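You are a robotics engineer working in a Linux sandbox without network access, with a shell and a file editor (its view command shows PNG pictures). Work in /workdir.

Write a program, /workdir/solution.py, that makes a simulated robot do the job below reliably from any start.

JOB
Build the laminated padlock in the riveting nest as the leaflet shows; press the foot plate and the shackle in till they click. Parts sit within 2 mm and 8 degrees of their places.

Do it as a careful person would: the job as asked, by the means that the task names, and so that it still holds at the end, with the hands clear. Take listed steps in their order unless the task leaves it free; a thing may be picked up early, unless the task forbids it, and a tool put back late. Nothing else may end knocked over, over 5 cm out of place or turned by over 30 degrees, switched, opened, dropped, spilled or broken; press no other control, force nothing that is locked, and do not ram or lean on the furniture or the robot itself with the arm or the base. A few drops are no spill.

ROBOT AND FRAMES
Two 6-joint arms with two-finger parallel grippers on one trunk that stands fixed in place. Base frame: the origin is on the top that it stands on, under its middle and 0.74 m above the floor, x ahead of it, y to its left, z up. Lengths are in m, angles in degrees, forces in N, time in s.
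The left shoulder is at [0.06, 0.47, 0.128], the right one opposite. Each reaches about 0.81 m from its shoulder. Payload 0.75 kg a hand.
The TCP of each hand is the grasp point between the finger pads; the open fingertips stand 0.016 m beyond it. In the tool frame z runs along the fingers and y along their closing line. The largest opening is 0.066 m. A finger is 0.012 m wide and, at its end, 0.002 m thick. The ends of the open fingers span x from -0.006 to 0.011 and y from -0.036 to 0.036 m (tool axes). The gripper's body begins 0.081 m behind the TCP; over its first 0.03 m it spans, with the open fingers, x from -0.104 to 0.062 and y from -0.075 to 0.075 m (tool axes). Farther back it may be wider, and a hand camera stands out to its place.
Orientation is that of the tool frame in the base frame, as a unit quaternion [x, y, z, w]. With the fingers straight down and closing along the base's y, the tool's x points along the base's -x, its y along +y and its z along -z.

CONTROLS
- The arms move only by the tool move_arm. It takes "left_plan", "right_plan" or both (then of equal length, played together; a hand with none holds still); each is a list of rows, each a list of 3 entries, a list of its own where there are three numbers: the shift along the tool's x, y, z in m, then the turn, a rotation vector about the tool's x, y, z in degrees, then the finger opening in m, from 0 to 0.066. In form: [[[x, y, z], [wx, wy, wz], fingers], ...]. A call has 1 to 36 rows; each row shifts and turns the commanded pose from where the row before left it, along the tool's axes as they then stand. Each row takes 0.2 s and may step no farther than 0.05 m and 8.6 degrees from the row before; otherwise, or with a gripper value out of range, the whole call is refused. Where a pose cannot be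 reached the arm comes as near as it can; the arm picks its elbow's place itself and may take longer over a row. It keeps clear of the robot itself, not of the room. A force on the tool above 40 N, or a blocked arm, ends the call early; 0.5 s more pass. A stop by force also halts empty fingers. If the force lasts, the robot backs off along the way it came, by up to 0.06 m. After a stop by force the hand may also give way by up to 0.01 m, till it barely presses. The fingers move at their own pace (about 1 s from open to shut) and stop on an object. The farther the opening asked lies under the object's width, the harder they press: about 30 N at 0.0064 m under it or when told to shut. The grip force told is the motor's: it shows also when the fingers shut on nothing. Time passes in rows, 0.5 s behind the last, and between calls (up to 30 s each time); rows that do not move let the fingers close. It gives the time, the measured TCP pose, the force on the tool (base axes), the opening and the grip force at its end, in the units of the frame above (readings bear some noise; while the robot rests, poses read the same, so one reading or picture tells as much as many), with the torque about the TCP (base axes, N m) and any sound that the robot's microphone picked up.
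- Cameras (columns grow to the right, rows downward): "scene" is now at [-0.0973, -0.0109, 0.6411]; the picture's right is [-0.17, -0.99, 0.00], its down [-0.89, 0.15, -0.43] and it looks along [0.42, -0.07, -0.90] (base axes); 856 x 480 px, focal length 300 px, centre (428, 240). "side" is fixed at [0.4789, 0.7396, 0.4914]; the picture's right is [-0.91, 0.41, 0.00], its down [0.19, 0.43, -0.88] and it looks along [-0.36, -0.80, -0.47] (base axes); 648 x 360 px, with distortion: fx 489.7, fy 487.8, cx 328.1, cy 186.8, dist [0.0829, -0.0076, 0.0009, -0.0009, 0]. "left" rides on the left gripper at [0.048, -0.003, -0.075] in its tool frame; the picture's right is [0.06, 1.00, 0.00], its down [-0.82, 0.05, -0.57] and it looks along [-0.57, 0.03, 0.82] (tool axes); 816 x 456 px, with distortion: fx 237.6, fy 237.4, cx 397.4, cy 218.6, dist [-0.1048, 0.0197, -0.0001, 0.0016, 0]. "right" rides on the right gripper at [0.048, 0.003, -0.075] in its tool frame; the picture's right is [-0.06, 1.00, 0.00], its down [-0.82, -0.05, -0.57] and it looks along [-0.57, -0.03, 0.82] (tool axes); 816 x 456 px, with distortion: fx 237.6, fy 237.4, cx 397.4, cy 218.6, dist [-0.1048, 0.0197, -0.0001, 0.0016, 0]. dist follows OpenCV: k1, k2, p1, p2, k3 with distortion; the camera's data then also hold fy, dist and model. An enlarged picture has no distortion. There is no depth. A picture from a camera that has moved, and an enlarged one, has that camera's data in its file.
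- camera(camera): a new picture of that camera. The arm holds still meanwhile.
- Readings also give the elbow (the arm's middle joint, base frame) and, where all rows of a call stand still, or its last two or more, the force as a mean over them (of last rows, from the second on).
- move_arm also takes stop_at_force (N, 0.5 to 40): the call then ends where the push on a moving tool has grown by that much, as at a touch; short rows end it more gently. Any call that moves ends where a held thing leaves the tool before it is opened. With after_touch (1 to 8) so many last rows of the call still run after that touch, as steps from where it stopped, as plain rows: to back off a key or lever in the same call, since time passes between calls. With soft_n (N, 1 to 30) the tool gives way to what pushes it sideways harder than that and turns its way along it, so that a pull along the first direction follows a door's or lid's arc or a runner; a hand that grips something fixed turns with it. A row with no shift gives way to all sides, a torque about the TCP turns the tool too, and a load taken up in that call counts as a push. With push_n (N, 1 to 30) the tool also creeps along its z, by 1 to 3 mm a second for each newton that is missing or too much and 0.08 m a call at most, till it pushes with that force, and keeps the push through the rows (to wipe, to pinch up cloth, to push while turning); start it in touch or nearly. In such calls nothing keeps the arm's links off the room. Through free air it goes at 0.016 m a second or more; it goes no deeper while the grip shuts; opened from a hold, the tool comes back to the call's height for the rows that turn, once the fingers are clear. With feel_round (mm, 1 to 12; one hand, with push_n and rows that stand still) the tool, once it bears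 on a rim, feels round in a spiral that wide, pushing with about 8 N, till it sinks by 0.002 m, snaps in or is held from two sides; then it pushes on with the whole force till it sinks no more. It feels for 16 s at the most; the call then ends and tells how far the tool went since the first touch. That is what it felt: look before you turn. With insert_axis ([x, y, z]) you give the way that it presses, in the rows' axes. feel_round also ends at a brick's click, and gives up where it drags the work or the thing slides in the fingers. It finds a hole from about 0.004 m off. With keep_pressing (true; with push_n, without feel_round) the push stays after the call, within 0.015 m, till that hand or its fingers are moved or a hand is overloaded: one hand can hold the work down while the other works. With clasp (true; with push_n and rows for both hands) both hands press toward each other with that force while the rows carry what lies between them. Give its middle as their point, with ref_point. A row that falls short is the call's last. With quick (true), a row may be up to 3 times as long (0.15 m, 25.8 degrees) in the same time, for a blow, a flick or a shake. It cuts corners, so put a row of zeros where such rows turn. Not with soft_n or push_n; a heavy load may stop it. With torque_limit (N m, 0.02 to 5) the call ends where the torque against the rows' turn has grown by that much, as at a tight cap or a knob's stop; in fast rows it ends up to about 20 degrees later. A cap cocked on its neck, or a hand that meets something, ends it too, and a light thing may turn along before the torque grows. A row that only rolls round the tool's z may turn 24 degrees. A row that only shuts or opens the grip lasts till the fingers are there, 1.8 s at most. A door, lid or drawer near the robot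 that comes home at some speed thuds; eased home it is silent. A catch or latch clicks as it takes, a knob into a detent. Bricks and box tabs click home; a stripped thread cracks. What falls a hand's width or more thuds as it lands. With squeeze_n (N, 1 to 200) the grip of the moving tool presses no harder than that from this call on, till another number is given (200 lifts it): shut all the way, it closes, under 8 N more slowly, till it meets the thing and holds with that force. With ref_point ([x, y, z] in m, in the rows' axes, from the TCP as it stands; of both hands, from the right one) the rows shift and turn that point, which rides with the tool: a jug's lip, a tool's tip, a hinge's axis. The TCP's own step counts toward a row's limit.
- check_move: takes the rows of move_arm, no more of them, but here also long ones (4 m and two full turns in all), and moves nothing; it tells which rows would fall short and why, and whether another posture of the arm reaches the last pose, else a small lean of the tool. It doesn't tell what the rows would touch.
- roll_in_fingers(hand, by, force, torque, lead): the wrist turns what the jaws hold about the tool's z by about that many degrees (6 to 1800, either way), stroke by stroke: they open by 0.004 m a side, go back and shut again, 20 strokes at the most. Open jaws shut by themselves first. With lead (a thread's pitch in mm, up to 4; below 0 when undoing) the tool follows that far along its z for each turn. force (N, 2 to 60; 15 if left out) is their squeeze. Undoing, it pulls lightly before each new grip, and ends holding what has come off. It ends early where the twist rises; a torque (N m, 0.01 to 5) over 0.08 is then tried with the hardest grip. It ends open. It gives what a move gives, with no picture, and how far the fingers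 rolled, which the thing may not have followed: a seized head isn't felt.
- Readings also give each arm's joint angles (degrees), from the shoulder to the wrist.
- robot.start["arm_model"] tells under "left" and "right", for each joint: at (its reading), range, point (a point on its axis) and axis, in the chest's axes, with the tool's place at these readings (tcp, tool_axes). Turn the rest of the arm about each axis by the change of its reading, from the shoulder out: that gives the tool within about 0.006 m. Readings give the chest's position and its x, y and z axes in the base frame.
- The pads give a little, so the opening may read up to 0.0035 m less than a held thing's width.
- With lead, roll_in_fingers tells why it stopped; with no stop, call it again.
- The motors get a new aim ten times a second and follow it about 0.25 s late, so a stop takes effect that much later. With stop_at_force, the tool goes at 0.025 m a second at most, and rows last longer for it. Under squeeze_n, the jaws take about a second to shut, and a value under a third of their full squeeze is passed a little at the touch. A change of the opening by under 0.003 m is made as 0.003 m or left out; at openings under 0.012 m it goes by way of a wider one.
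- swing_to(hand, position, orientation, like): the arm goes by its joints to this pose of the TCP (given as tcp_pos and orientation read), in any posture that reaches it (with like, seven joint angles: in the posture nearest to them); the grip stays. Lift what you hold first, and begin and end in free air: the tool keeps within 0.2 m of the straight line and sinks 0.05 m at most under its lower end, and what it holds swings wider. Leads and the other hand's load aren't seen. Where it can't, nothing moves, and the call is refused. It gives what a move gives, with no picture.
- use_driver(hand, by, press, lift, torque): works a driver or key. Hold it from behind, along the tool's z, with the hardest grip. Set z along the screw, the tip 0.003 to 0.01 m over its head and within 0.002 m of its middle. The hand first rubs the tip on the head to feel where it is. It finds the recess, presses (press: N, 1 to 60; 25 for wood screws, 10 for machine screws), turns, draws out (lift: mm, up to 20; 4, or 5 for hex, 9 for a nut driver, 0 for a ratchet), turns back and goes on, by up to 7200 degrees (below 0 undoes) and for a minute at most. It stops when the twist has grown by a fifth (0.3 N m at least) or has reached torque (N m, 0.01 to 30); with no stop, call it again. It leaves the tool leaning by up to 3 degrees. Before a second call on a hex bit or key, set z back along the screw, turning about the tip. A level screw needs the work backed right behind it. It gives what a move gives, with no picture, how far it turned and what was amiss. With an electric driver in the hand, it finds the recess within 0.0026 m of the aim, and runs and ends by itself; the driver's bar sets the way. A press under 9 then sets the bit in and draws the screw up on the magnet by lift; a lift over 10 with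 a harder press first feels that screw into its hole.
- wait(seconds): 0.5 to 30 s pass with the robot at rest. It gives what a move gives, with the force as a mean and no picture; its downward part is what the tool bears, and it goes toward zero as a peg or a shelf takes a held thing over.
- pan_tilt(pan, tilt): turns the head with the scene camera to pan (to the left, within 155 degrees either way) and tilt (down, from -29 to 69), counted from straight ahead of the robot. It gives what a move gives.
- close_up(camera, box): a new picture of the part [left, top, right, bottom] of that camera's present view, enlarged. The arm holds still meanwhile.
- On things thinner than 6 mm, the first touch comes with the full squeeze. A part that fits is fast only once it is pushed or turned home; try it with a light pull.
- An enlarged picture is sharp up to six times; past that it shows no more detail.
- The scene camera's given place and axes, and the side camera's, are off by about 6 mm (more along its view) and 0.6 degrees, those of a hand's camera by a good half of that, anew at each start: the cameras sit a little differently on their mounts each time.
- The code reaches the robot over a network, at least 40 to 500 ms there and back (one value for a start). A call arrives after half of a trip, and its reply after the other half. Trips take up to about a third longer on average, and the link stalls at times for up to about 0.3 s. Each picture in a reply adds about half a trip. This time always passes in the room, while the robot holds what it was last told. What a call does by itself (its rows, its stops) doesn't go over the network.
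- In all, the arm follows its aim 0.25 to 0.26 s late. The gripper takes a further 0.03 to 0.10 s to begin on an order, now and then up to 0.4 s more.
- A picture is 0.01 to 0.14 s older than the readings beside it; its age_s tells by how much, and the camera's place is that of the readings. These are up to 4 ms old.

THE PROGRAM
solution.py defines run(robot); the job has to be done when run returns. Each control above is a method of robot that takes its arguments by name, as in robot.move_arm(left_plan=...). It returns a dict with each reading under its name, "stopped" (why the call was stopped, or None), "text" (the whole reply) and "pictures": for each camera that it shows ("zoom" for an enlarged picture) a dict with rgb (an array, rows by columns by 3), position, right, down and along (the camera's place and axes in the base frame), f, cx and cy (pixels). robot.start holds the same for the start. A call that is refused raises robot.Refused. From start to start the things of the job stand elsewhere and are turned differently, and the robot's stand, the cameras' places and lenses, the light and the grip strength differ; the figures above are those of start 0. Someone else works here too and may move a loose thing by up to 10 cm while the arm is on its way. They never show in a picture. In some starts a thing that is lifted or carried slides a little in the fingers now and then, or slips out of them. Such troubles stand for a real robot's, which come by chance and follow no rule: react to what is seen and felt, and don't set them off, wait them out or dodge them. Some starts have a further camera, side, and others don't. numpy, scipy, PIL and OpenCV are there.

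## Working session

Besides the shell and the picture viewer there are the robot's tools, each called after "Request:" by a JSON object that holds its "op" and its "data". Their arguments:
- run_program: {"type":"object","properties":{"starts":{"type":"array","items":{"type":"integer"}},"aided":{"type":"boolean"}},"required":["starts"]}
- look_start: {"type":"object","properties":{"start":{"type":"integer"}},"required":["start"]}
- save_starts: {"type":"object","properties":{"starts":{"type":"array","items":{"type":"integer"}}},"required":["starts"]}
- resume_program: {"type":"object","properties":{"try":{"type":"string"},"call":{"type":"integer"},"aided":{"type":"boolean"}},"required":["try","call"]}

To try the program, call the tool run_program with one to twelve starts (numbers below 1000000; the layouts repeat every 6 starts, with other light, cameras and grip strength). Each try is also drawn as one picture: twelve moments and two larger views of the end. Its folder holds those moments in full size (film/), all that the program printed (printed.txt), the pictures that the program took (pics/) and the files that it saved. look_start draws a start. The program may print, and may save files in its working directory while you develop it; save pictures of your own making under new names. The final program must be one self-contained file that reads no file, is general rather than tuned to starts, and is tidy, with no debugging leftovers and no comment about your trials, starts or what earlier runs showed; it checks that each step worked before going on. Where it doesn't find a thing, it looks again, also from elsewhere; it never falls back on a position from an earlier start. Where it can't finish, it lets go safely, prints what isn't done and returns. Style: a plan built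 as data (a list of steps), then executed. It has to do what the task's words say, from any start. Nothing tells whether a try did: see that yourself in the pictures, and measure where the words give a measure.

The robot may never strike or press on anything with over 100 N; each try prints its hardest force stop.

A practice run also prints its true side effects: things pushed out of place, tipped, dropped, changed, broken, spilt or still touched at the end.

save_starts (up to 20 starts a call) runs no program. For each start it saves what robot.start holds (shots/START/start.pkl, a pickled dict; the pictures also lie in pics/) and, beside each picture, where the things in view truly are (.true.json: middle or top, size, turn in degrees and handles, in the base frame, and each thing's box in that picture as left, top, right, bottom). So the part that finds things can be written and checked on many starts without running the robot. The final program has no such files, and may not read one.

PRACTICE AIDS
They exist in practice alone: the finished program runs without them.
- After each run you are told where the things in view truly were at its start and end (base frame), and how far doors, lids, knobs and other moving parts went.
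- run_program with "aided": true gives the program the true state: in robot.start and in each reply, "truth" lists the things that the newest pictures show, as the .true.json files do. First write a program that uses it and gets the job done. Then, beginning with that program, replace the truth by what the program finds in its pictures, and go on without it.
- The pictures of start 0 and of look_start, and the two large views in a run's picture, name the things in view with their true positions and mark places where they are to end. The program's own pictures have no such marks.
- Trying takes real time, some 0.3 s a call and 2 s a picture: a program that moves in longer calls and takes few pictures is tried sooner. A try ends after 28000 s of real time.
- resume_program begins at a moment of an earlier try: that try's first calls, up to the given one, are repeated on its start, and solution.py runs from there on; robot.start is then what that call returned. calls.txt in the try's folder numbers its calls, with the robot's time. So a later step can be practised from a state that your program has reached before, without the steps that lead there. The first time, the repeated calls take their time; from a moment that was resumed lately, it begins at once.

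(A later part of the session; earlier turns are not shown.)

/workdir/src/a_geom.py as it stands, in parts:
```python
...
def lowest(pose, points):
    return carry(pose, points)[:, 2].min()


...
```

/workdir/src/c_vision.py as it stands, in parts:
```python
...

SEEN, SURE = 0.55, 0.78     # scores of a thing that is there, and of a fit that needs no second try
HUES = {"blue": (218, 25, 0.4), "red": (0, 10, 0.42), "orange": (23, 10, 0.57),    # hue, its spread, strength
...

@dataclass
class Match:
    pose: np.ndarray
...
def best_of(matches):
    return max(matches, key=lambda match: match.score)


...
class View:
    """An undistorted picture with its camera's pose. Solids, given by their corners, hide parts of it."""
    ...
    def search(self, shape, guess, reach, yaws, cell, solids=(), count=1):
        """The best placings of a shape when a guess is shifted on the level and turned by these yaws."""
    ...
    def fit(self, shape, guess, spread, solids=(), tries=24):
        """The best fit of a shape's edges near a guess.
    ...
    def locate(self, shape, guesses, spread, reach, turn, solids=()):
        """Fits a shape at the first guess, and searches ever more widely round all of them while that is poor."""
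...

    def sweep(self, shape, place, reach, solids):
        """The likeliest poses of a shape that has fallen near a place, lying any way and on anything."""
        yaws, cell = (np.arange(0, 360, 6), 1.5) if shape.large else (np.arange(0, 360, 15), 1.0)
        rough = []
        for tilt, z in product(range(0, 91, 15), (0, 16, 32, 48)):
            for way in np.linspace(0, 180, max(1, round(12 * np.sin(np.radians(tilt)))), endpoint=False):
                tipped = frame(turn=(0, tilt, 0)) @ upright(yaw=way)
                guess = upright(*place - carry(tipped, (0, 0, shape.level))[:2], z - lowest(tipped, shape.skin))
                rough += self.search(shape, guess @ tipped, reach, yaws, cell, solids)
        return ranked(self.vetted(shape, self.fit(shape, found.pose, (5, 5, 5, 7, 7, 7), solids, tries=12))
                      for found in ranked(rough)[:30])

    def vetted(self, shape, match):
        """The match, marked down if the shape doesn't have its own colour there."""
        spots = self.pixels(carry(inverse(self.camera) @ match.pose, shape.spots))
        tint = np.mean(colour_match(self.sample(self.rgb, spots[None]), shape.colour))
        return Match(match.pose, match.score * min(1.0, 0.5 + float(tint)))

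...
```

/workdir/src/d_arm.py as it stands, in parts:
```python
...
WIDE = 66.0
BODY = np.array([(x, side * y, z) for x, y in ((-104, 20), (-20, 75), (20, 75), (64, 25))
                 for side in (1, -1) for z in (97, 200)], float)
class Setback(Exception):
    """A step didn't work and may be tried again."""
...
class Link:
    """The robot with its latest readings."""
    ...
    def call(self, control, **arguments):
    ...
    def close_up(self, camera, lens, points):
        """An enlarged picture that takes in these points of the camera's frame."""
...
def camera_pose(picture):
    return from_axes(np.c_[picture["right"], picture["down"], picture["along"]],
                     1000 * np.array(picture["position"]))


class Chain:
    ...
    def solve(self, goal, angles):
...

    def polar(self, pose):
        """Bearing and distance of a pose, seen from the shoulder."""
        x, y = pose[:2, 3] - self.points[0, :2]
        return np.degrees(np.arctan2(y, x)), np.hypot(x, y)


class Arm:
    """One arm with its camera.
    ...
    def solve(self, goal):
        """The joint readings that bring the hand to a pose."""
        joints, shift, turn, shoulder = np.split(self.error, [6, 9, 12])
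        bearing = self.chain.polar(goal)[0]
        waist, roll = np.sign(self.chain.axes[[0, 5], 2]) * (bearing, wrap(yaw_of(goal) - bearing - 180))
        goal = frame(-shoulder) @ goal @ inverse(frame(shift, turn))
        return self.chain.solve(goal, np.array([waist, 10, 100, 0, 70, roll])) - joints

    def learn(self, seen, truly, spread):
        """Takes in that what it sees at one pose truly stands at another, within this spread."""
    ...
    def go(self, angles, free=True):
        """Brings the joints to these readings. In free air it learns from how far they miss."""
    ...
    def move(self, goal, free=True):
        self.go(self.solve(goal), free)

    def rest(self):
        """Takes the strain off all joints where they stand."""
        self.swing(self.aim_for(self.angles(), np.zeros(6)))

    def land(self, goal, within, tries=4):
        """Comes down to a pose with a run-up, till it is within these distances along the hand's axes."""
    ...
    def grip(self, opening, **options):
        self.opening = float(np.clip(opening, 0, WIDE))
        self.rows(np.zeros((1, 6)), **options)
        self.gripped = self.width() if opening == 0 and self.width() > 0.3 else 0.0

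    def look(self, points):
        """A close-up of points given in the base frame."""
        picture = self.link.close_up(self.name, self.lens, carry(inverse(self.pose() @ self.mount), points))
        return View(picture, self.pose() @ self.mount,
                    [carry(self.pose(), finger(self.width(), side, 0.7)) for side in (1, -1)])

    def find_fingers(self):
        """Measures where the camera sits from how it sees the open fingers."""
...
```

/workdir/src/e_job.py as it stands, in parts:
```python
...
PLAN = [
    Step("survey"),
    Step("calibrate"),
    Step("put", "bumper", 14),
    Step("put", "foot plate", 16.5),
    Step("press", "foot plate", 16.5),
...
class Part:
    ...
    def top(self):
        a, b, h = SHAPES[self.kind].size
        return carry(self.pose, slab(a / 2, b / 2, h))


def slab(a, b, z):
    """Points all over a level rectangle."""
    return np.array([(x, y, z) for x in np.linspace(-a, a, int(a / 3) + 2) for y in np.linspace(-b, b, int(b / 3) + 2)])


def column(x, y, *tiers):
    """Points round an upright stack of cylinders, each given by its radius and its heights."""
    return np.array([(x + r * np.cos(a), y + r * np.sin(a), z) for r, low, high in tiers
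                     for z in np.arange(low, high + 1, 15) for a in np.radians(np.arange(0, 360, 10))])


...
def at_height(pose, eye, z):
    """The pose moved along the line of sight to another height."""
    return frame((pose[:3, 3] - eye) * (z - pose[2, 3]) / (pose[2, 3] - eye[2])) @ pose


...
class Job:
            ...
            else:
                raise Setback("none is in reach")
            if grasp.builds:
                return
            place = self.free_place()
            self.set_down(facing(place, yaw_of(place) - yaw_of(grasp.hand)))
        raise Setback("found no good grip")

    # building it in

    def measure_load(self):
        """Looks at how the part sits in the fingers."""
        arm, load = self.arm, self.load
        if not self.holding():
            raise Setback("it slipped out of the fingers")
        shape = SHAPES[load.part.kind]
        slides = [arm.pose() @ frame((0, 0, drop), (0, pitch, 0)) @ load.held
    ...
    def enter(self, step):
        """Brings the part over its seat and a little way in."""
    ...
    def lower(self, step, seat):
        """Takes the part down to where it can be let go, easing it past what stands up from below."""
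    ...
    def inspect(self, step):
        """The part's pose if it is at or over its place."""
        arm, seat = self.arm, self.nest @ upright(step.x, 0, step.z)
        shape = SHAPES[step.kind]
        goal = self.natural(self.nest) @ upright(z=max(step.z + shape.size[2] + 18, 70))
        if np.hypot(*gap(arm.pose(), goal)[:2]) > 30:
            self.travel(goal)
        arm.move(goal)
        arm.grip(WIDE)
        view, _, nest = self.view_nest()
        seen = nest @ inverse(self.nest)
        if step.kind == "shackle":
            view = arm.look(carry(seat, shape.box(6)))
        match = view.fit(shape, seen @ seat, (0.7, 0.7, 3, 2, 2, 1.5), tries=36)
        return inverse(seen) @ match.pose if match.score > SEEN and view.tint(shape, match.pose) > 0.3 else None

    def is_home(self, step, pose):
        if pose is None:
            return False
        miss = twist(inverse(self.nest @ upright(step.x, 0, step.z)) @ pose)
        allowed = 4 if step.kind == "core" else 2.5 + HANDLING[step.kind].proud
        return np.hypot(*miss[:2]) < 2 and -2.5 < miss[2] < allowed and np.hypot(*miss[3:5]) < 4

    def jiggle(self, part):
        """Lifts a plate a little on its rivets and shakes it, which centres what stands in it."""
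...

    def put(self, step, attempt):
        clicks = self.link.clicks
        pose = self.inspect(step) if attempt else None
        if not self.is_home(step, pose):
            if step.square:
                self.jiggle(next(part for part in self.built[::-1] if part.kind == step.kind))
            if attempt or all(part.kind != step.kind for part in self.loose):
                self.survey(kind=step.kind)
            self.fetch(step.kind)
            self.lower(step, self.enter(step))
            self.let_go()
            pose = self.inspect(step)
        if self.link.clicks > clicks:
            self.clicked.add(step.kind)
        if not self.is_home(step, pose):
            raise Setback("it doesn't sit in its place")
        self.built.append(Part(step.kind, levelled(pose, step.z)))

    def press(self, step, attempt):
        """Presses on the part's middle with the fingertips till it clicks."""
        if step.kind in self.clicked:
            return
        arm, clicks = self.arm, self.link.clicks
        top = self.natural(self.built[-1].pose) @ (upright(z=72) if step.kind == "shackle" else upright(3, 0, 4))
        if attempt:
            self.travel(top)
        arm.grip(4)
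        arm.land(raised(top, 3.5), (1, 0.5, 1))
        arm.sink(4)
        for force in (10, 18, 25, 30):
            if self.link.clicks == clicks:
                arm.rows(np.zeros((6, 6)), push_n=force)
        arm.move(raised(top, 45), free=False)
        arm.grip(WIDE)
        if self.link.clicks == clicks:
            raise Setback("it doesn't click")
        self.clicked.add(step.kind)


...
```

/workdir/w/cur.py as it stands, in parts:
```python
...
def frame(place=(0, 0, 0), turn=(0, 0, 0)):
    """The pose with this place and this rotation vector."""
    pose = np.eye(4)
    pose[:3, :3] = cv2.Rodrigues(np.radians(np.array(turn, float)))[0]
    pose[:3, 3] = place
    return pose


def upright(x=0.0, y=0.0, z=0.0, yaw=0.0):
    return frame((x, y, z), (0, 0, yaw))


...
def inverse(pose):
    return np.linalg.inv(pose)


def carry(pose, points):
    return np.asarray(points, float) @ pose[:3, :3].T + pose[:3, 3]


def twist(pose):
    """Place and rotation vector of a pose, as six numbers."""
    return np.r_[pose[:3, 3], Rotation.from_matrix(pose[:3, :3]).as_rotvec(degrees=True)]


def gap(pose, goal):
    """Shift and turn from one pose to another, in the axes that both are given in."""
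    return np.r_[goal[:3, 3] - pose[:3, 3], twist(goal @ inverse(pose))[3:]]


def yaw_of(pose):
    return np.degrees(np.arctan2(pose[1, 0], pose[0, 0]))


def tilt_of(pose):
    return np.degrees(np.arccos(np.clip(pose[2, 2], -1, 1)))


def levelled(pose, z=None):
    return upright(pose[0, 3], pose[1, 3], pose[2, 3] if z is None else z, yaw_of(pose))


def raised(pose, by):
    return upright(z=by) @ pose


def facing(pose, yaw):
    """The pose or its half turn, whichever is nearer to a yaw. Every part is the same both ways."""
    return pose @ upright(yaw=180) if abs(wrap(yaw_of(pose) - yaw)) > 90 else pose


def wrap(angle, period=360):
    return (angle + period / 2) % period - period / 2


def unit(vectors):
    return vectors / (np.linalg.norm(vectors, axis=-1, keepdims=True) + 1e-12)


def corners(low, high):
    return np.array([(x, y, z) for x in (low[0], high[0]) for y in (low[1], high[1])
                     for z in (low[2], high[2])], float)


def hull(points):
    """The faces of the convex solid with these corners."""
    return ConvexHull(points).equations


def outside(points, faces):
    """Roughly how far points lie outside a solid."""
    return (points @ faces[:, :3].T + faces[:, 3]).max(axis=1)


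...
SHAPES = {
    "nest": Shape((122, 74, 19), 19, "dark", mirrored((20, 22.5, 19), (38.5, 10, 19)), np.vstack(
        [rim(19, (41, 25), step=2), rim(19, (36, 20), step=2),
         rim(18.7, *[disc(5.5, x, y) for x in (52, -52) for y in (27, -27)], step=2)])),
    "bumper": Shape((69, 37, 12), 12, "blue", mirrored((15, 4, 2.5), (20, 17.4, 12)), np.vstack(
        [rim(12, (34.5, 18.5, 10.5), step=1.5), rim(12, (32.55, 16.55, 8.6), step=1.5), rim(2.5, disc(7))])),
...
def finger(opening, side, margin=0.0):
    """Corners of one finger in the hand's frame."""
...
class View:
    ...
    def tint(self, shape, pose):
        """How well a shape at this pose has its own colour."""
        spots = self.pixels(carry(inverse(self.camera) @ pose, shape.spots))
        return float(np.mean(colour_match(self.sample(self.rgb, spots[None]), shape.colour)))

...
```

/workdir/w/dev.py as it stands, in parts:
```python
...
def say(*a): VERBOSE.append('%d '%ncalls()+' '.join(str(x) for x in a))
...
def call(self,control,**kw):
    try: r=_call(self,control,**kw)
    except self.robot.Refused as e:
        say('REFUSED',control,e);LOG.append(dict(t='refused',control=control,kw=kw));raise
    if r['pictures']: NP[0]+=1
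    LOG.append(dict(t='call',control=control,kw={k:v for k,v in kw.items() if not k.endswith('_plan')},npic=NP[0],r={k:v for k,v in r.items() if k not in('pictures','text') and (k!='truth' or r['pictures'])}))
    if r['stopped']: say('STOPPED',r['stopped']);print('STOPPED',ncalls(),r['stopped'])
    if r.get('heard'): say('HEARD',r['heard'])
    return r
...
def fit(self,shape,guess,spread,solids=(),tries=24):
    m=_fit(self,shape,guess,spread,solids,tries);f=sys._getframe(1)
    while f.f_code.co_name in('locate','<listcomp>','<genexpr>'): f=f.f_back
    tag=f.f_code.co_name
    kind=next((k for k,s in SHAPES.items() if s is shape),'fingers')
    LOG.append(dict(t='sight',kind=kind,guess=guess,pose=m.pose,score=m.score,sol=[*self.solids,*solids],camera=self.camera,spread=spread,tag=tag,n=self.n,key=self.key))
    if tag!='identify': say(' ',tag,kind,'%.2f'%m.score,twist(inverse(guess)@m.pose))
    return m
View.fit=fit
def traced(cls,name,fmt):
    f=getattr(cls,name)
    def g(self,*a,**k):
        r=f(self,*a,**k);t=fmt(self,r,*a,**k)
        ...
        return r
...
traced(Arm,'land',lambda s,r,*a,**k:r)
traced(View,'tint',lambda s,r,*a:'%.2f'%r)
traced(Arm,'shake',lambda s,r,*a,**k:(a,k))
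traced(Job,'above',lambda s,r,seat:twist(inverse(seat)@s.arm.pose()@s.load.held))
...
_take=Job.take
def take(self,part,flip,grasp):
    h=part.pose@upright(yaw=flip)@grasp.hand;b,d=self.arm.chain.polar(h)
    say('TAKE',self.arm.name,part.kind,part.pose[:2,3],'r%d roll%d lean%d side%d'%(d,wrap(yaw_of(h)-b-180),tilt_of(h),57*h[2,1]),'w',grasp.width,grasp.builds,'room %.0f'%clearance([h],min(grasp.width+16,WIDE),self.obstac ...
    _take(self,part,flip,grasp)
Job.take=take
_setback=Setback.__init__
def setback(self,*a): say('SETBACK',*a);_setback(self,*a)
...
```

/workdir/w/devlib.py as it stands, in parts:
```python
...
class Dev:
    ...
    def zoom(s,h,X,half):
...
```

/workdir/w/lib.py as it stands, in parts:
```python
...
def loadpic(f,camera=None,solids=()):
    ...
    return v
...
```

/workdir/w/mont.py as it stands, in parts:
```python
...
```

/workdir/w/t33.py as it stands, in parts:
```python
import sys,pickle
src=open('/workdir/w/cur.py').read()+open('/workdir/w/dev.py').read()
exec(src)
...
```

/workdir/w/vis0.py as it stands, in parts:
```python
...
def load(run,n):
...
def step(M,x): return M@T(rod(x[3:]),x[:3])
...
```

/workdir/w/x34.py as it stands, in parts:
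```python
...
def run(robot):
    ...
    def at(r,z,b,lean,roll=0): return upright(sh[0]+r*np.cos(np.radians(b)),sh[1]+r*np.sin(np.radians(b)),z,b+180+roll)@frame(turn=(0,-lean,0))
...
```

View /workdir/start0/pics/000_scene.png

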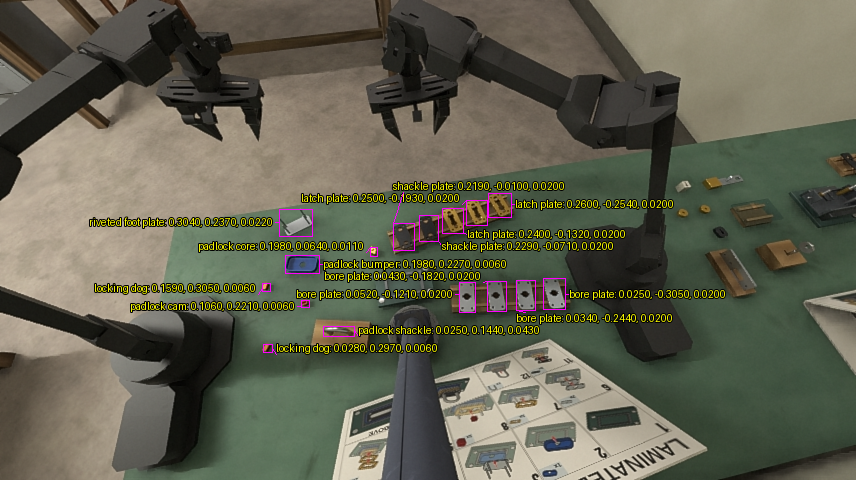

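```bash
cd /workdir && python3 - <<'EOF'
old=open('src/e_job.py').read()
plan=old[:old.index('@dataclass\nclass Grasp:')]
build=old[old.index('    # building it in'):]
mid='''# ---------------------------------------------------------------- how each part is handled

@dataclass(eq=False)
class Part:
    kind: str
    pose: np.ndarray
    fallen: bool = False    # it may lie any way near that pose

    def skin(self):
        return carry(self.pose, SHAPES[self.kind].skin)

    def solid(self, margin=0.5):
        return carry(self.pose, SHAPES[self.kind].box(margin))

    def body(self):
        """Like solid, without what stands out of its top."""
        shape = SHAPES[self.kind]
        return carry(self.pose, shape.box(0.5) * (1, 1, shape.level / shape.size[2]))

    @property
    def floor(self):
        return min(0.0, self.skin()[:, 2].min())


@dataclass
class Grasp:
    hand: np.ndarray        # the hand's pose in the part's frame
    width: float
    builds: bool = True     # if not, the part is set down elsewhere and taken anew
    doubt: float = 0.0      # what speaks against it
    entry: float = 0.0      # the fingers come down this far beside the part and then slide onto it

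    @property
    def opening(self):
        return min(self.width + 16, WIDE)

    @cached_property
    def tips(self):
        return slab(5, self.opening / 2 + 1.5, 0)

    def on(self, pose, floor):
        """Where the hand comes down and where it grips, for a part at this pose."""
        hands = [pose @ upright(y=aside) @ self.hand for aside in (self.entry, 0)]
        return [raised(hand, max(0, floor + 0.5 - lowest(hand, self.tips))) for hand in hands]


@dataclass
class Handling:
    grasps: list
    guide: str              # the thing that it goes into
    mouth: float            # the height at which its underside gets there
    within: float           # how closely it is aimed
    home: tuple             # how far under and over its place it may be seen when it is there
    proud: float = 0.0      # how far it stands above its place till it is pressed
    squeeze: float = 200
    reversible: bool = False


def squarely(hand, width):
    return [Grasp(upright(yaw=flip) @ hand, width) for flip in (0, 180)]


def pinches(lines, width, most=132, side=0, shift=0, builds=False, doubt=0, entry=0):
    """Ways to close the fingers along each of these poses' y, leaning round it by up to so much."""
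    leans, sides, shifts = range(-most, most + 1, 11), {0, side, -side}, {0, shift, -shift}
    return [Grasp(line @ frame(turn=(0, lean, 0)) @ frame((off, 0, 0), (tip, 0, 0)) @ upright(yaw=flip),
                  width, builds, doubt + abs(tip) / 3 + abs(off), entry)
            for line, lean, tip, off, flip in product(lines, leans, sides, shifts, (0, 180))]


def all_round(z, length, width):
    """Ways to take a small part across or along, squarely or askew."""
    return [grasp for yaw in (0, 25, -25, 90, 65, -65) for grasp in pinches(
        [upright(z=z, yaw=yaw)], width if abs(yaw) < 45 else length, side=12, shift=3.5, doubt=abs(wrap(yaw, 90)) / 4)]


PLATE = Handling(
    squarely(upright(z=0.5), 32)
    + pinches([upright(z=0.5)], 32, 99, side=6)
    + pinches([upright(x, 0, 0.5) for x in (18, -18)], 32, 99, side=6, doubt=4)
    + [grasp for entry in (19, -19) for grasp in pinches([upright(z=0.5, yaw=90)], 64, 99, doubt=8, entry=entry)]
    + pinches([frame((x, y, 2), (90, 0, 0)) for x, y in ((22, 0), (-22, 0), (0, 8), (0, -8))], 4, 176, doubt=10),
    "nest", 60, 0.7, (-1.4, 2.7), reversible=True)
HANDLING = {
    "bumper": Handling(
        squarely(upright(z=6.5), 37) + pinches([upright(x, 0, 6.5) for x in (0, 18, -18)], 37)
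        + pinches([upright(x, 0, 6.5, 90) for x in (33.5, -33.5)], 2, 33, doubt=4),
        "nest", 19, 0.6, (-2.5, 2.5), squeeze=15),
    "foot plate": Handling(
        squarely(upright(z=22, yaw=68.2), 58.4) + squarely(upright(z=22, yaw=-68.2), 58.4)
        + pinches([upright(z=0.7)], 32) + pinches([upright(x, 0, 25) for x in (25, -25)], 24.5, 99, doubt=4)
        + pinches([upright(0, y, 25, 90) for y in (10, -10)], 54.5, 99, doubt=4),
        "bumper", 26, 0.4, (-2, 3.7), proud=1.2),
    "bore plate": PLATE,
    "latch plate": PLATE,
    "shackle plate": PLATE,
    "core": Handling(squarely(upright(z=9.5), 19) + all_round(9.5, 14, 19), "bore plate", 28.5, 0.5, (-2, 4)),
    "cam": Handling(squarely(upright(z=5.5), 10) + all_round(5.5, 12, 10),
                    "latch plate", 40.5, 0.4, (-2, 2.2), reversible=True),
    "dog": Handling(squarely(upright(1, 0, 5.5), 14) + all_round(5.5, 8, 14),
                    "latch plate", 40.5, 0.4, (-2, 2.2), reversible=True),
    "shackle": Handling(
        pinches([upright(z=60)], 9.5, 33, builds=True) + pinches([upright(z=42, yaw=90)], 49.5, 55, builds=True, doubt=25),
        "nest", 56.5, 0.6, (-2.5, 3.7), proud=1.2),
}


# ---------------------------------------------------------------- the bench

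RACK, STAND = 18.0, 6.0     # heights at which the plates and the shackle wait
CLEAR = 130.0               # what is carried clears everything at this height
TILES = list(product((50, 280), (225, -225)))
RAILS = np.vstack([slab(2, 45, 0) + (x, 0, 0) for x in (17, -17)] + [slab(32, 45, -6)])


def arm_base(x, y):
    """Points round an arm's foot and the box behind it."""
    box = [(x - back, y + side, z) for back in range(100, 201, 10) for side in (-65, 65) for z in (15, 50, 85)]
    return np.vstack([column(x, y, (110, 15, 90), (60, 105, 240)), box])


def waiting(kind):
    """The shape that a part has while it waits, and the heights at which it may lie."""
    if kind == "shackle":
        return SHAPES["stand"], [STAND]
    return SHAPES[kind], [RACK, 0.0] if HANDLING.get(kind) is PLATE else [0.0]


def variants(pose, rises, lean):
    """A pose, and others that lie higher or lower and lean a little."""
    leans = [(0, 0, 0)] + [(lean * x, lean * y, 0) for x, y in ((1, 0), (-1, 0), (0, 1), (0, -1)) if lean]
    return [raised(pose, rise) @ frame(turn=turn) for rise in (0, *rises) for turn in leans]


def identify(views, counts, known):
    """Finds so many parts of each kind in overviews of the bench, the large ones first."""
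    found = []
    for large in (True, False):
        taken, candidates = [part.solid(4) for part in known + found], []
        yaws, cell, count = (np.arange(0, 180, 6), 1.5, 6) if large else (np.arange(0, 180, 15), 1.0, 4)
        turns = np.arange(-6, 7, 3) if large else np.arange(-90, 90, 6)
        for (view, middle, reach), kind in product(views, +counts):
            shape, heights = waiting(kind)
            if shape.large != large:
                continue
            for rough in view.search(shape, upright(*middle, heights[0]), reach, yaws, cell, taken, count):
                if rough.score > 0.2:
                    closer = view.search(shape, rough.pose, 5, turns, 0.55 * cell, taken)[0]
                    fitted = view.vetted(shape, view.fit(shape, closer.pose, (2, 2, 0.3, 0.2, 0.2, 3), taken, tries=2))
                    candidates.append(((closer.score + fitted.score) / 2, Part(kind, levelled(fitted.pose))))
        for score, part in sorted(candidates, key=lambda candidate: -candidate[0]):
            apart = all(np.hypot(*gap(part.pose, other.pose)[:2]) > (25 if large else 8) for other in found)
            if score > 0.52 and apart and sum(other.kind == part.kind for other in found) < counts[part.kind]:
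                found.append(part)
    return found


def clearance(poses, opening, points):
    """The least distance between points and a hand at these poses."""
    solids = [hull(solid) for solid in (finger(opening, 1), finger(opening, -1), BODY)]
    return min(outside(carry(inverse(pose), points), faces).min() for pose in poses for faces in solids)


def resting(kind, grasp):
    """The pose in which a part held so can be set on the bench, as upright as the hand's body lets it."""
    points = np.vstack([SHAPES[kind].skin, carry(grasp.hand, grasp.tips)])
    axis = unit(np.cross(grasp.hand[:3, 2], (0, 0, 1)))
    poses = (frame(turn=axis * angle) for angle in range(0, 180, 3))
    poses = (raised(pose, 0.3 - lowest(pose, points)) for pose in poses)
    return next(pose for pose in poses if lowest(pose @ grasp.hand, BODY) > 13)


def turned_up(kind, pose):
    """The pose with the other face up, if that is more upright and the part is the same both ways."""
    if HANDLING[kind].reversible and tilt_of(pose) > 90:
        return pose @ frame((0, 0, SHAPES[kind].size[2]), (180, 0, 0))
    return pose


# ---------------------------------------------------------------- the job

@dataclass
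class Load:
    part: Part              # as it lay when it was taken
    grasp: Grasp
    held: np.ndarray        # its pose in the hand's frame


class Job:
    def __init__(self, robot):
        self.link = Link(robot)
        self.arms = [Arm(self.link, name) for name in ("left", "right")]
        self.arm, self.load = self.arms[0], None
        self.nest, self.loose, self.built, self.clicked = None, [], [], set()
        self.ghosts, self.tried = [], []    # parts that weren't where they seemed to be; poses of failed grips
        self.rests = np.zeros((0, 3))       # points on the nest, the racks and the stand
        self.posts = np.vstack([column(0, 0, (50, 15, 105), (25, 120, 300)),
                                *(arm_base(*arm.chain.points[0, :2]) for arm in self.arms)])

    def perform(self, step):
        """Carries out a step, starting afresh after a setback."""
        for attempt in range(8):
            try:
                if attempt:
                    self.clear()
                return getattr(self, step.action)(step, attempt)
            except Setback as trouble:
                print(f"{step.action} {step.kind}: {trouble}")
        raise Setback("tried too often")

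    # moving about

    def obstacles(self, but=None):
        return np.vstack([self.posts, self.rests] + [part.skin() for part in self.loose + self.built if part is not but])

    def allows(self, arm, pose, opening):
        """Whether an arm can take up a pose. The robot keeps off its posts going by its own readings."""
        angles = arm.solve(pose)
        return (arm.chain.permits(angles) and np.abs(gap(arm.pose(angles), pose)).max() < 0.1
                and clearance([arm.chain.pose(angles)], opening, self.posts) > 5)

    def travel(self, goal):
        """Goes up, across to above a pose and round the robot's own posts."""
        arm = self.arm
        height = CLEAR + (max(0, -lowest(self.load.held, SHAPES[self.load.part.kind].skin)) if self.load else 0)
        if arm.pose()[2, 3] < height - 15:
            arm.move(raised(arm.pose(), height - arm.pose()[2, 3]))
        start, end = arm.angles(), arm.solve(raised(goal, max(0, height - goal[2, 3])))

        def room(*vias):
            stops = [start, *vias, end]
            path = np.vstack([np.linspace(a, b, 8)[1:-1] for a, b in zip(stops, stops[1:])])
            return clearance([arm.pose(angles) for angles in path], WIDE, self.posts)

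        needed = min(25, clearance([arm.pose(start), arm.pose(end)], WIDE, self.posts) - 3)
        if room() < needed:
            vias = [(start + end) / 2 + (waist, 0, 0, 0, 0, share * (end - start)[5])
                    for waist in (0, 8, -8, 16, -16, 30, -30) for share in (0, 0.5, -0.5)]
            arm.go(max(vias, key=lambda via: min(room(via), needed + 15)))
        arm.go(end)

    def hover(self, hand):
        """Travels to where the camera has a good view of what a hand at this pose would grip."""
        self.travel(hand @ upright(10, 0, CLEAR - hand[2, 3]))

    def park(self):
        self.travel(upright(300, 470 * self.arm.side, 200, 180))

    def use(self, arm):
        if arm is not self.arm:
            self.park()
            self.arm = arm

    def natural(self, pose):
        """The pose or its half turn, whichever has the camera's side toward the shoulder."""
        return facing(pose, self.arm.chain.polar(pose)[0] + 180)

    def clear(self, step=None, attempt=0):
        """Sets down what is held and takes both hands out of the way."""
        if self.load and self.arm.width() > 0.5:
            self.put_aside()
        elif self.load:
            self.loose.append(Part(self.load.part.kind, self.arm.pose() @ self.load.held, fallen=True))
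            self.load = None
        for self.arm in sorted(self.arms, key=lambda arm: arm is not self.arm):
            if self.arm.opening == 0:
                self.arm.grip(self.arm.width() + 10)
            self.park()
            self.arm.grip(WIDE)

    # looking

    def head_views(self, pan):
        self.link.call("pan_tilt", pan=pan, tilt=66)
        lens = self.link.call("camera", camera="scene")["pictures"]["scene"]
        for x, y in TILES:
            tile = carry(inverse(camera_pose(lens)), corners((x - 140, y - 245, 0), (x + 140, y + 245, 0)))
            picture = self.link.close_up("scene", lens, tile)
            yield View(picture, camera_pose(picture)), (x, y), (130, 240)

    def hand_views(self):
        for arm, x, y in product(self.arms, (280, 130), (280, 90)):
            self.use(arm)
            self.travel(self.natural(upright(x, y * arm.side, 190, 90)))
            middle = (x - 20, y * arm.side)
            yield arm.look(carry(upright(*middle), slab(150, 130, 0))), middle, (150, 130)

    def survey(self, step=None, attempt=0, kind="nest"):
        """Finds the nest and the loose parts, looking from elsewhere too till that kind is among them."""
        self.clear()
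        counts = (Counter(step.kind for step in PLAN if step.action == "put") + Counter(nest=int(self.nest is None))
                  - Counter(part.kind for part in self.built))
        known = self.built + self.ghosts + ([] if self.nest is None else [Part("nest", self.nest)])
        for pan in (0, 30, -30, None):
            found = identify(list(self.hand_views() if pan is None else self.head_views(pan)), counts, known)
            if any(part.kind == kind for part in found):
                break
        else:
            self.loose += [Part(part.kind, part.pose, fallen=True) for part in self.ghosts if part.kind == kind]
            self.ghosts = []
            raise Setback(f"no {kind} in sight")
        self.loose = [part for part in found if part.kind != "nest"]
        if self.nest is None:
            self.nest = next(part.pose for part in found if part.kind == "nest")
            self.rests = np.vstack([carry(self.nest, slab(61, 37, 19))] + [
                carry(part.pose, slab(55, 25, 18) if part.kind == "shackle" else RAILS)
                for part in self.loose if part.pose[2, 3] > 3])

    def calibrate(self, step, attempt):
        """Each arm learns what its readings are off by, from seeing the empty nest from several sides."""
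        shape = SHAPES["nest"]
        for arm in sorted(self.arms, key=lambda arm: arm is not self.arm):
            self.use(arm)
            nest, count = self.natural(self.nest), 0
            for k, (x, y, z, yaw) in enumerate([(30, 20, 135, 0), (40, 25, 115, 55), (40, -5, 115, -55), (15, 5, 70, 0)]):
                goal = upright(nest[0, 3] + x, nest[1, 3] + y * arm.side, z, yaw_of(nest) + yaw * arm.side)
                if k == 0:
                    self.travel(goal)
                    if not arm.find_fingers():
                        raise Setback("the camera doesn't see the fingers")
                elif k < 3 or count:
                    arm.move(goal)
                reach, turn = (10, 3) if count > 1 else (35, 12)
                match = arm.look(carry(nest, shape.box(reach + 4))).locate(
                    shape, variants(nest, (8, -8, 16, -16), 5), (5, 5, 8, 4, 4, 4), reach, turn)
                if match.score > SURE - 0.04 * attempt:
                    arm.learn(match.pose, nest, (0.5, 0.5, 0.5, 0.3, 0.3, 0.3))
                    count += 1
            if count < 2:
                raise Setback("the hand's camera doesn't find the nest")

    def view_nest(self):
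        """A picture of the nest, what hides parts of it, and where the nest is in it."""
        view = self.arm.look(carry(self.nest, corners((-62, -38, 15), (62, 38, 50))))
        solids = [Part(self.load.part.kind, self.arm.pose() @ self.load.held).body()] if self.load else []
        match = view.locate(SHAPES["nest"], [self.nest], (1.5, 1.5, 1.5, 0.5, 0.5, 1), 5, 2,
                            solids + [part.body() for part in self.built])
        return view, solids, match.pose if match.score > SEEN else self.nest

    def sight(self, part, reach, turn):
        """Corrects a loose part's pose, and tells how plainly it shows there.

        A large one that lies flat also tells the arm its height and lean.
        """
        arm = self.arm
        if part.fallen:
            shape, guesses, spread = SHAPES[part.kind], variants(part.pose, (4, -4), 5), (2.5, 2.5, 2.5, 3, 3, 3)
        else:
            shape, heights = waiting(part.kind)
            rises = [z + rise - part.pose[2, 3] for z in heights for rise in (0, 6, -6)]
            guesses = variants(part.pose, rises, 3 * shape.large)
            spread = (2.5, 2.5, 2.5, 1.5, 1.5, 3) if shape.large else (2, 2, 1.2, 0.6, 0.6, 3)
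        match = arm.look(carry(part.pose, shape.box(reach + 4))).locate(shape, guesses, spread, reach, turn)
        if match.score > SEEN and part.fallen:
            part.pose = match.pose
        elif match.score > SEEN:
            from_hand = inverse(arm.pose()) @ match.pose
            flat = levelled(match.pose, min(heights, key=lambda z: abs(z - match.pose[2, 3])))
            if shape.large and match.score > PLAIN and np.all(np.abs(gap(match.pose, flat)) < (1, 1, 5, 3, 3, 1)):
                arm.learn(match.pose, flat, (50, 50, 0.5, 0.35, 0.35, 50))
            part.pose = arm.pose() @ from_hand
            part.fallen = tilt_of(part.pose) > 4
            part.pose = part.pose if part.fallen else levelled(part.pose)
        return match.score

    def is_other(self, part, pose):
        """Whether a pose is that of another part of the same kind."""
        misses = [np.abs(gap(other.pose, facing(pose, yaw_of(other.pose))))
                  for other in self.loose + self.built if other.kind == part.kind and not other.fallen]
        return any(np.all(miss < (10, 10, 2.5, 5, 5, 10)) for miss in misses)

    def hunt(self, part):
        """Finds a fallen part near where it was last, in pictures from two sides or more."""
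        shape, place = SHAPES[part.kind], carry(part.pose, (0, 0, SHAPES[part.kind].level))[:2]
        self.use(min(self.arms, key=lambda arm: arm.chain.polar(part.pose)[1] - 150 * (arm is self.arm)))
        arm, views, best = self.arm, [], Match(part.pose, 0.0)
        arm.grip(WIDE)
        over = upright(*place, 0, arm.chain.polar(part.pose)[0] + 180)
        for lean, yaw in product((0, -20), (40, -40, 100, -100)):
            hand = over @ upright(yaw=yaw) @ frame(turn=(0, lean, 0))
            if best.score > PLAIN or len(views) > 3 or not self.allows(arm, hand @ upright(10, 0, CLEAR), WIDE):
                continue
            self.hover(hand)
            view = arm.look(carry(over, column(0, 0, (50 + shape.size[0] / 2, 0, 30))))
            seeds = [view.locate(shape, [part.pose], (3,) * 6, 5, 3), *view.sweep(shape, place, 50)]
            seeds = [seed for seed in seeds if not self.is_other(part, turned_up(part.kind, seed.pose))][:6]
            for other, other_seeds in views:
                best = best_of([best, *(view.confirm(shape, seed, other) for seed in other_seeds),
                                *(other.confirm(shape, seed, view) for seed in seeds)])
            views.append((view, seeds))
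        if best.score < SEEN:
            self.loose.remove(part)
            self.ghosts.append(part)
            raise Setback("it isn't where it was")
        part.pose = turned_up(part.kind, best.pose)

    # taking a part

    def choose(self, parts, arms, grasps):
        """The safest way to bring a hand to one of these parts, as arm, part and grasp."""
        options = []
        for part, arm in product(parts, arms):
            floor, (bearing, distance) = part.floor, arm.chain.polar(part.pose)
            for grasp in grasps if distance < 620 else []:
                hand = part.pose @ grasp.hand
                if hand[2, 2] < 0.55 or lowest(hand, grasp.tips) < floor - 1.7 or lowest(hand, BODY) < 12:
                    continue
                roll, behind = abs(wrap(yaw_of(hand) - bearing - 180)), -100 - carry(hand, BODY)[:, 0].min()
                cost = (grasp.doubt + tilt_of(hand) / 4 + 15 * abs(hand[2, 1]) + max(0, behind) / 8
                        + (not grasp.builds) * (20 + 0.6 * max(0, tilt_of(grasp.hand) - 35))
                        + roll / 30 + distance / 50 + (arm is not self.arm))
                options.append((cost, arm, part, grasp, floor))
        best, least, points = None, 150, {part: self.obstacles(but=part) for part in parts}
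        for cost, arm, part, grasp, floor in sorted(options, key=lambda option: option[0]):
            if cost >= least:
                break
            hands = grasp.on(part.pose, floor)
            room = clearance(hands, grasp.opening, points[part])
            cost += 4 * max(0, 5 - room, 5 - 2 * room) + 25 * sum(
                np.all(np.abs(gap(hands[1], tried)) < (5, 5, 5, 8, 8, 8)) for tried in self.tried)
            if cost < least and all(self.allows(arm, hand, grasp.opening) for hand in hands):
                best, least = (arm, part, grasp), cost
        if best is None:
            raise Setback("it is out of reach")
        return best

    def holding(self):
        width, grasp = self.arm.width(), self.load.grasp
        return width > 0.5 and (not grasp.builds or -3.5 < width - grasp.width < 2)

    def take(self, part, grasp):
        arm, (start, hand) = self.arm, grasp.on(part.pose, part.floor)
        self.tried.append(hand)
        self.hover(start)
        arm.grip(max(grasp.opening, waiting(part.kind)[0].size[1] + 16))
        arm.move(start @ upright(z=max(carry(inverse(start), part.skin())[:, 2].max() + 12, 24)))
        seen = self.sight(part, 5, 3) > SEEN
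        start, hand = grasp.on(part.pose, part.floor)
        arm.grip(grasp.opening)
        if not seen or arm.land(start, (0.8, 0.6, 0.5))[2] > 2:
            part.fallen = True
            raise Setback("the fingers don't get down beside it" if seen else "it can't be made out from close by")
        if grasp.entry:
            arm.move(hand, free=False)
        arm.rest()
        arm.grip(0, squeeze_n=HANDLING[part.kind].squeeze)
        miss = twist(inverse(hand) @ arm.pose())[:3] * (1, 0, 1)
        self.load = Load(part, grasp, inverse(hand @ frame(miss)) @ part.pose)
        self.loose.remove(part)
        if not self.holding():
            self.loose.append(self.let_go())
            raise Setback("the fingers didn't close on it")
        arm.move(raised(arm.pose(), 25), free=False)

    def let_go(self):
        """Opens the fingers and draws them back. Gives the part, which may have settled any way."""
        arm, width = self.arm, self.load.grasp.width
        arm.rest()
        part = Part(self.load.part.kind, arm.pose() @ self.load.held, fallen=True)
        arm.grip(width + (14 if width < 25 else 34))
        self.load = None
        arm.move(arm.pose() @ upright(z=30), free=False)
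        return part

    def free_places(self):
        """Places on the bench with room round them."""
        points, side = self.obstacles()[:, :2], self.arm.side
        return sorted(product(range(140, 281, 20), range(side * 80, side * 321, side * 20)), key=lambda at: np.hypot(
            at[0] - 200, at[1] - side * 200) / 20 - min(np.linalg.norm(points - at, axis=1).min(), 75))[:5]

    def put_aside(self):
        """Sets the load down on the bench, or the shackle back into its stand."""
        arm, part, grasp = self.arm, self.load.part, Grasp(inverse(self.load.held), self.load.grasp.width)
        back = part.kind == "shackle" and tilt_of(part.pose) < 10
        if not back:
            pose = resting(part.kind, grasp)
            part = self.choose([Part(part.kind, upright(*place, 0, yaw) @ pose)
                                for place in self.free_places() for yaw in range(0, 360, 30)], [arm], [grasp])[1]
        goal = part.pose @ grasp.hand
        self.travel(goal)
        arm.land(raised(goal, 22 if back else 3), (1, 1, 1))
        arm.move(goal, free=False)
        self.let_go()
        self.loose.append(Part(part.kind, part.pose, fallen=tilt_of(part.pose) > 4))

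    def fetch(self, kind):
        """Takes a part of this kind in a grip that it can be built in with, a fallen one before the others."""
        grasps = HANDLING[kind].grasps
        for _ in range(8):
            parts = [part for part in self.loose if part.kind == kind]
            part = next((part for part in parts if part.fallen), None)
            try:
                if part is None:
                    arm, part, grasp = self.choose(parts, self.arms, grasps)
                    self.use(arm)
                    arm.grip(WIDE)
                    self.tried.append(grasp.on(part.pose, part.floor)[1])
                    self.hover(self.tried[-1])
                    self.tried.pop()
                    part.fallen |= self.sight(part, 22, 12) < PLAIN
                if part.fallen:
                    self.hunt(part)
                self.take(*self.choose([part], [self.arm], grasps)[1:])
            except Unreachable:
                if self.load:
                    raise
                continue
            if self.load.grasp.builds:
                return
            self.put_aside()
        raise Setback("found no good grip")

'''
open('src/e_job.py','w').write(plan+mid+build)
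s=open('src/e_job.py').read()
def rep(a,b,n=1):
    global s
    assert s.count(a)==n,(a,s.count(a)); s=s.replace(a,b)
rep('''        if np.hypot(*gap(arm.pose(), goal)[:2]) > 30:
            self.travel(goal)''','''        if np.abs(gap(arm.pose(), goal)[[0, 1, 3, 4]]).max() > 25:
            self.travel(goal)''')
rep('''        match = view.fit(shape, seen @ seat, (0.7, 0.7, 3, 2, 2, 1.5), tries=36)
        return inverse(seen) @ match.pose if match.score > SEEN and view.tint(shape, match.pose) > 0.3 else None

    def is_home(self, step, pose):
        if pose is None:
            return False
        miss = twist(inverse(self.nest @ upright(step.x, 0, step.z)) @ pose)
        allowed = 4 if step.kind == "core" else 2.5 + HANDLING[step.kind].proud
        return np.hypot(*miss[:2]) < 2 and -2.5 < miss[2] < allowed and np.hypot(*miss[3:5]) < 4
''','''        match = view.vetted(shape, view.fit(shape, seen @ seat, (0.7, 0.7, 3, 2, 2, 1.5), tries=36))
        miss, (under, over) = twist(inverse(seen @ seat) @ match.pose), HANDLING[step.kind].home
        if match.score > SEEN and np.hypot(*miss[:2]) < 2 and under < miss[2] < over and np.hypot(*miss[3:5]) < 4:
            return levelled(inverse(seen) @ match.pose, step.z)
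        return None
''')
rep('''"""The part's pose if it is at or over its place."""''','''"""The part's pose if it sits in its place."""''')
a=s.index('    def put(self, step, attempt):'); b=s.index('    def press(self')
s=s[:a]+'''    def put(self, step, attempt):
        clicks = self.link.clicks
        pose = self.inspect(step) if attempt else None
        if pose is None:
            parts = [part for part in self.loose if part.kind == step.kind]
            if not parts or attempt and not any(part.fallen for part in parts):
                self.survey(kind=step.kind)
            if step.square and not attempt:
                self.jiggle(next(part for part in self.built[::-1] if part.kind == step.kind))
            self.fetch(step.kind)
            self.lower(step, self.enter(step))
            self.loose.append(self.let_go())
            pose = self.inspect(step)
        if self.link.clicks > clicks:
            self.clicked.add(step.kind)
        if pose is None:
            raise Setback("it doesn't sit in its place")
        self.loose, self.tried = [part for part in self.loose if not part.fallen], []
        self.built.append(Part(step.kind, pose))

'''+s[b:]
open('src/e_job.py','w').write(s)

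s=open('src/c_vision.py').read()
rep('''SEEN, SURE = 0.55, 0.78     # scores of a thing that is there, and of a fit that needs no second try''',
'''SEEN, PLAIN, SURE = 0.55, 0.7, 0.78     # scores of a thing that is there, shows well, needs no second try''')
rep("def sweep(self, shape, place, reach, solids):","def sweep(self, shape, place, reach):")
rep("rough += self.search(shape, guess @ tipped, reach, yaws, cell, solids)","rough += self.search(shape, guess @ tipped, reach, yaws, cell, count=2)")
rep("(5, 5, 5, 7, 7, 7), solids, tries=12))","(5, 5, 5, 7, 7, 7), tries=12))")
rep('''    def vetted(self''','''    def confirm(self, shape, match, other):
        """A match from another view, fitted in this one, with the mean of both scores."""
        guesses = [at_height(match.pose, other.camera[:3, 3], match.pose[2, 3] + rise) for rise in (0, 4, -4, 8, -8)]
        again = self.locate(shape, guesses, (3, 3, 3, 4, 4, 4), 5, 3)
        return Match(again.pose, (match.score + again.score) / 2)

    def vetted(self''')
open('src/c_vision.py','w').write(s)

s=open('src/d_arm.py').read()
rep('''    def polar(self, pose):''','''    def permits(self, angles):
        """Whether all joints are well within their stops, with the wrist bent."""
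        return np.all((angles > self.low + 4) & (angles < self.high - 4)) and angles[4] > 15

    def polar(self, pose):''')
open('src/d_arm.py','w').write(s)

s=open('w/dev.py').read()
rep("except self.robot.Refused as e:","except Unreachable as e:")
rep("while f.f_code.co_name in('locate','<listcomp>','<genexpr>'): f=f.f_back","while f.f_code.co_name in('locate','<listcomp>','<genexpr>','g'): f=f.f_back")
rep("    if tag!='identify': say(' ',tag,kind,'%.2f'%m.score,twist(inverse(guess)@m.pose))\n","    if tag not in('identify','sweep','confirm'): say(' ',tag,kind,'%.2f'%m.score,twist(inverse(guess)@m.pose))\n")
rep("traced(View,'tint',lambda s,r,*a:'%.2f'%r)\n","""traced(View,'confirm',lambda s,r,sh,m,o:'%.2f+%.2f '%(m.score,2*r.score-m.score)+str(r.pose[:3,3])+' tilt %d'%tilt_of(r.pose) if r.score>.5 else None)
traced(Job,'hunt',lambda s,r,p:(p.kind,p.pose[:3,3],'tilt %d'%tilt_of(p.pose)))
traced(Job,'sight',lambda s,r,p,*a:(p.kind,'%.2f'%r,p.pose[:3,3],p.fallen))
traced(Job,'put_aside',lambda s,r:(s.loose[-1].pose[:3,3],'tilt %d'%tilt_of(s.loose[-1].pose)))
""")
a=s.index('def take(self,part,flip,grasp):');b=s.index('Job.take=take')
s=s[:a]+'''def take(self,part,grasp):
    hs=grasp.on(part.pose,part.floor);h=hs[1];b,d=self.arm.chain.polar(h)
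    say('TAKE',self.arm.name,part.kind,part.pose[:3,3],'r%d roll%d lean%d side%d rel%d'%(d,wrap(yaw_of(h)-b-180),-np.degrees(np.arcsin(h[2,0])),57*h[2,1],tilt_of(grasp.hand)),'w',grasp.width,grasp.builds,'doubt %.0f room %.0f'%(grasp.doubt,clearance(hs,grasp.opening,self.obstacles(part))))
    _take(self,part,grasp)
'''+s[b:]
open('w/dev.py','w').write(s)
EOF
cat src/[a-e]_*.py > w/cur.py; python3 -c "
import time;t=time.time();exec(open('w/cur.py').read());print(time.time()-t,{k:len(h.grasps) for k,h in HANDLING.items()})"; cat w/stat.py; python3 - <<'EOF'
import pickle
s=pickle.load(open('/workdir/runs/033_start22/log.pkl','rb'))['start']
print(s['arm_model']['left']['range'])
EOF
```

```text
0.9971663951873779 {'bumper': 180, 'foot plate': 206, 'bore plate': 684, 'latch plate': 684, 'shackle plate': 684, 'core': 2702, 'cam': 2702, 'dog': 2702, 'shackle': 36}
# usage: stat.py tag runs...  : best fit per picture, summarised per kind
import sys,pickle,glob,numpy as np
from cur import *
np.set_printoptions(precision=1,suppress=True,linewidth=200)
tag=sys.argv[1];R={}
for pat in sys.argv[2:]:
  for d in sorted(glob.glob('/workdir/runs/%s*/log.pkl'%pat)):
    log=pickle.load(open(d,'rb'))['log'];best={};nest={}
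    for l in log:
        if l['t']=='sight' and l['tag']==tag:
            k=(l['n'],l['kind'])
            if k not in best or l['score']>best[k]['score']: best[k]=l
    for l in best.values(): R.setdefault(l['kind'],[]).append((l['score'],*twist(inverse(l['guess'])@l['pose']),d.split('/')[-2][:3]+'_'+d.split('/')[-2][9:]+':%d'%l['n']))
for k,v in R.items():
    a=np.array([x[:7] for x in v]);o=np.argsort(a[:,0])
    print('%-13s n%d score med %.2f'%(k,len(v),np.median(a[:,0])),'low',' '.join('%.2f@%s'%(a[i,0],v[i][7]) for i in o[:3]),'| z',np.percentile(a[:,3],[0,10,50,90,100]),'xy',np.abs(a[:,1:3]).max(0),'tilt',np.abs(a[:,4:6]).max(0))
[[-175.0, 175.0], [-104.0, 70.0], [0.0, 0.0], [2.0, 178.0], [-175.0, 175.0], [-105.0, 126.0], [-175.0, 175.0]]
```

```bash
cd /workdir && python3 - <<'EOF'
s=open('src/e_job.py').read()
a='''            if not parts or attempt and not any(part.fallen for part in parts):
                self.survey(kind=step.kind)
            if step.square and not attempt:
                self.jiggle(next(part for part in self.built[::-1] if part.kind == step.kind))
'''
b='''            if not any(part.fallen for part in parts):
                if attempt or not parts:
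                    self.survey(kind=step.kind)
                if step.square:
                    self.jiggle(next(part for part in self.built[::-1] if part.kind == step.kind))
'''
assert a in s; open('src/e_job.py','w').write(s.replace(a,b))
EOF
ls runs/033_start22 shots/4 shots/4/pics; ls runs/033_start22/pics | head -14; python3 -c "
import json;d=json.load(open('/workdir/shots/4/pics/000_scene.true.json'));print(str(d)[:700])"
```

```text
runs/033_start22:
calls.txt
film
film.png
log.pkl
pics
printed.txt
solution.py
trace.txt

shots/4:
pics
start.pkl

shots/4/pics:
000_left.json
000_left.png
000_left.true.json
000_right.json
000_right.png
000_right.true.json
000_scene.json
000_scene.png
000_scene.true.json
000_side.json
000_side.png
000_side.true.json
000_left.json
000_left.png
000_right.json
000_right.png
000_scene.json
000_scene.png
000_side.json
000_side.png
007_scene.json
007_scene.png
008_zoom.json
008_zoom.png
009_zoom.json
009_zoom.png
{'time_s': 0.0, 'things': [{'name': 'padlock bumper', 'centre': [0.178, 0.21, 0.006], 'size': [0.069, 0.037, 0.012], 'yaw': 103.0, 'tilt': 0, 'foot_top_z': [0.0, 0.012], 'box': [291, 249, 327, 274]}, {'name': 'bore plate', 'centre': [0.093, -0.311, 0.02], 'size': [0.064, 0.032, 0.004], 'yaw': -143.0, 'tilt': 0, 'foot_top_z': [0.018, 0.022], 'box': [547, 254, 579, 283]}, {'name': 'bore plate', 'centre': [0.059, -0.26, 0.02], 'size': [0.064, 0.032, 0.004], 'yaw': -148.0, 'tilt': 0, 'foot_top_z': [0.018, 0.022], 'box': [527, 272, 559, 303]}, {'name': 'bore plate', 'centre': [0.024, -0.208, 0.02], 'size': [0.064, 0.032, 0.004], 'yaw': -145.0, 'tilt': 0, 'foot_top_z': [0.018, 0.022], 'box': [506,
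```

```bash
cd /workdir && cat > w/t40.py <<'EOF'
from lib import *
import time
from multiprocessing import Pool
NAMES={'padlock bumper':'bumper','riveted foot plate':'foot plate','padlock core':'core','padlock cam':'cam','locking dog':'dog','padlock shackle':'shackle'}
def truth(start):
    T={}
    for f in glob.glob('/workdir/shots/%d/pics/*.true.json'%(start%6))+glob.glob('/workdir/shots/%d/pics/*.true.json'%(start%6+6)):
        for t in json.load(open(f))['things']:
            k=NAMES.get(t['name'],t['name'])
            if k in HANDLING: T[(k,round(t['centre'][0],2),round(t['centre'][1],2))]=(k,1000*np.array(t['centre'][:2]),t['yaw'])
    return list(T.values())
def one(run):
    start=int(run.split('start')[-1]);fs=sorted(glob.glob(run+'/pics/*zoom.png'),key=lambda f:int(f.split('/')[-1].split('_')[0]))[:4]
    views=[(loadpic(f),xy,(130,240)) for f,xy in zip(fs,TILES)]
    counts=Counter(s.kind for s in PLAN if s.action=='put')+Counter(nest=1)
    t=time.time();found=identify(views,counts,[]);T=truth(start);bad=[]
    for p in found:
        if p.kind=='nest': continue
        m=min((x for x in T if x[0]==p.kind),key=lambda x:np.linalg.norm(x[1]-p.pose[:2,3]))
        d=np.linalg.norm(m[1]-p.pose[:2,3]);y=wrap(m[2]-yaw_of(p.pose),180)
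        if d>18 or abs(y)>10: bad.append('%s d%d yaw%d'%(p.kind,d,y))
    return '%s %.0fs missing %s bad %s'%(run.split('/')[-1],time.time()-t,dict(counts-Counter(p.kind for p in found)),bad)
if __name__=='__main__':
    runs=[r for pat in sys.argv[1:] for r in sorted(glob.glob('/workdir/runs/%s*'%pat))]
    for r in Pool(2).imap(one,runs): print(r,flush=True)
EOF
cd w && OMP_NUM_THREADS=1 python3 t40.py 029 033
```

```text
029_start12 16s missing {'dog': 1} bad []
029_start15 17s missing {} bad []
029_start16 15s missing {'dog': 1} bad []
033_start18 16s missing {'core': 1} bad []
033_start19 16s missing {} bad []
033_start20 16s missing {} bad []
033_start21 16s missing {} bad ['foot plate d20 yaw0', 'shackle d19 yaw0', 'dog d19 yaw0', 'dog d24 yaw1']
033_start22 15s missing {} bad []
033_start23 16s missing {} bad []
033_start24 16s missing {} bad []
033_start25 15s missing {} bad []
033_start26 15s missing {} bad ['foot plate d19 yaw0', 'dog d18 yaw0', 'dog d242 yaw-70']
033_start27 16s missing {} bad []
033_start28 15s missing {} bad []
033_start29 15s missing {} bad []
```

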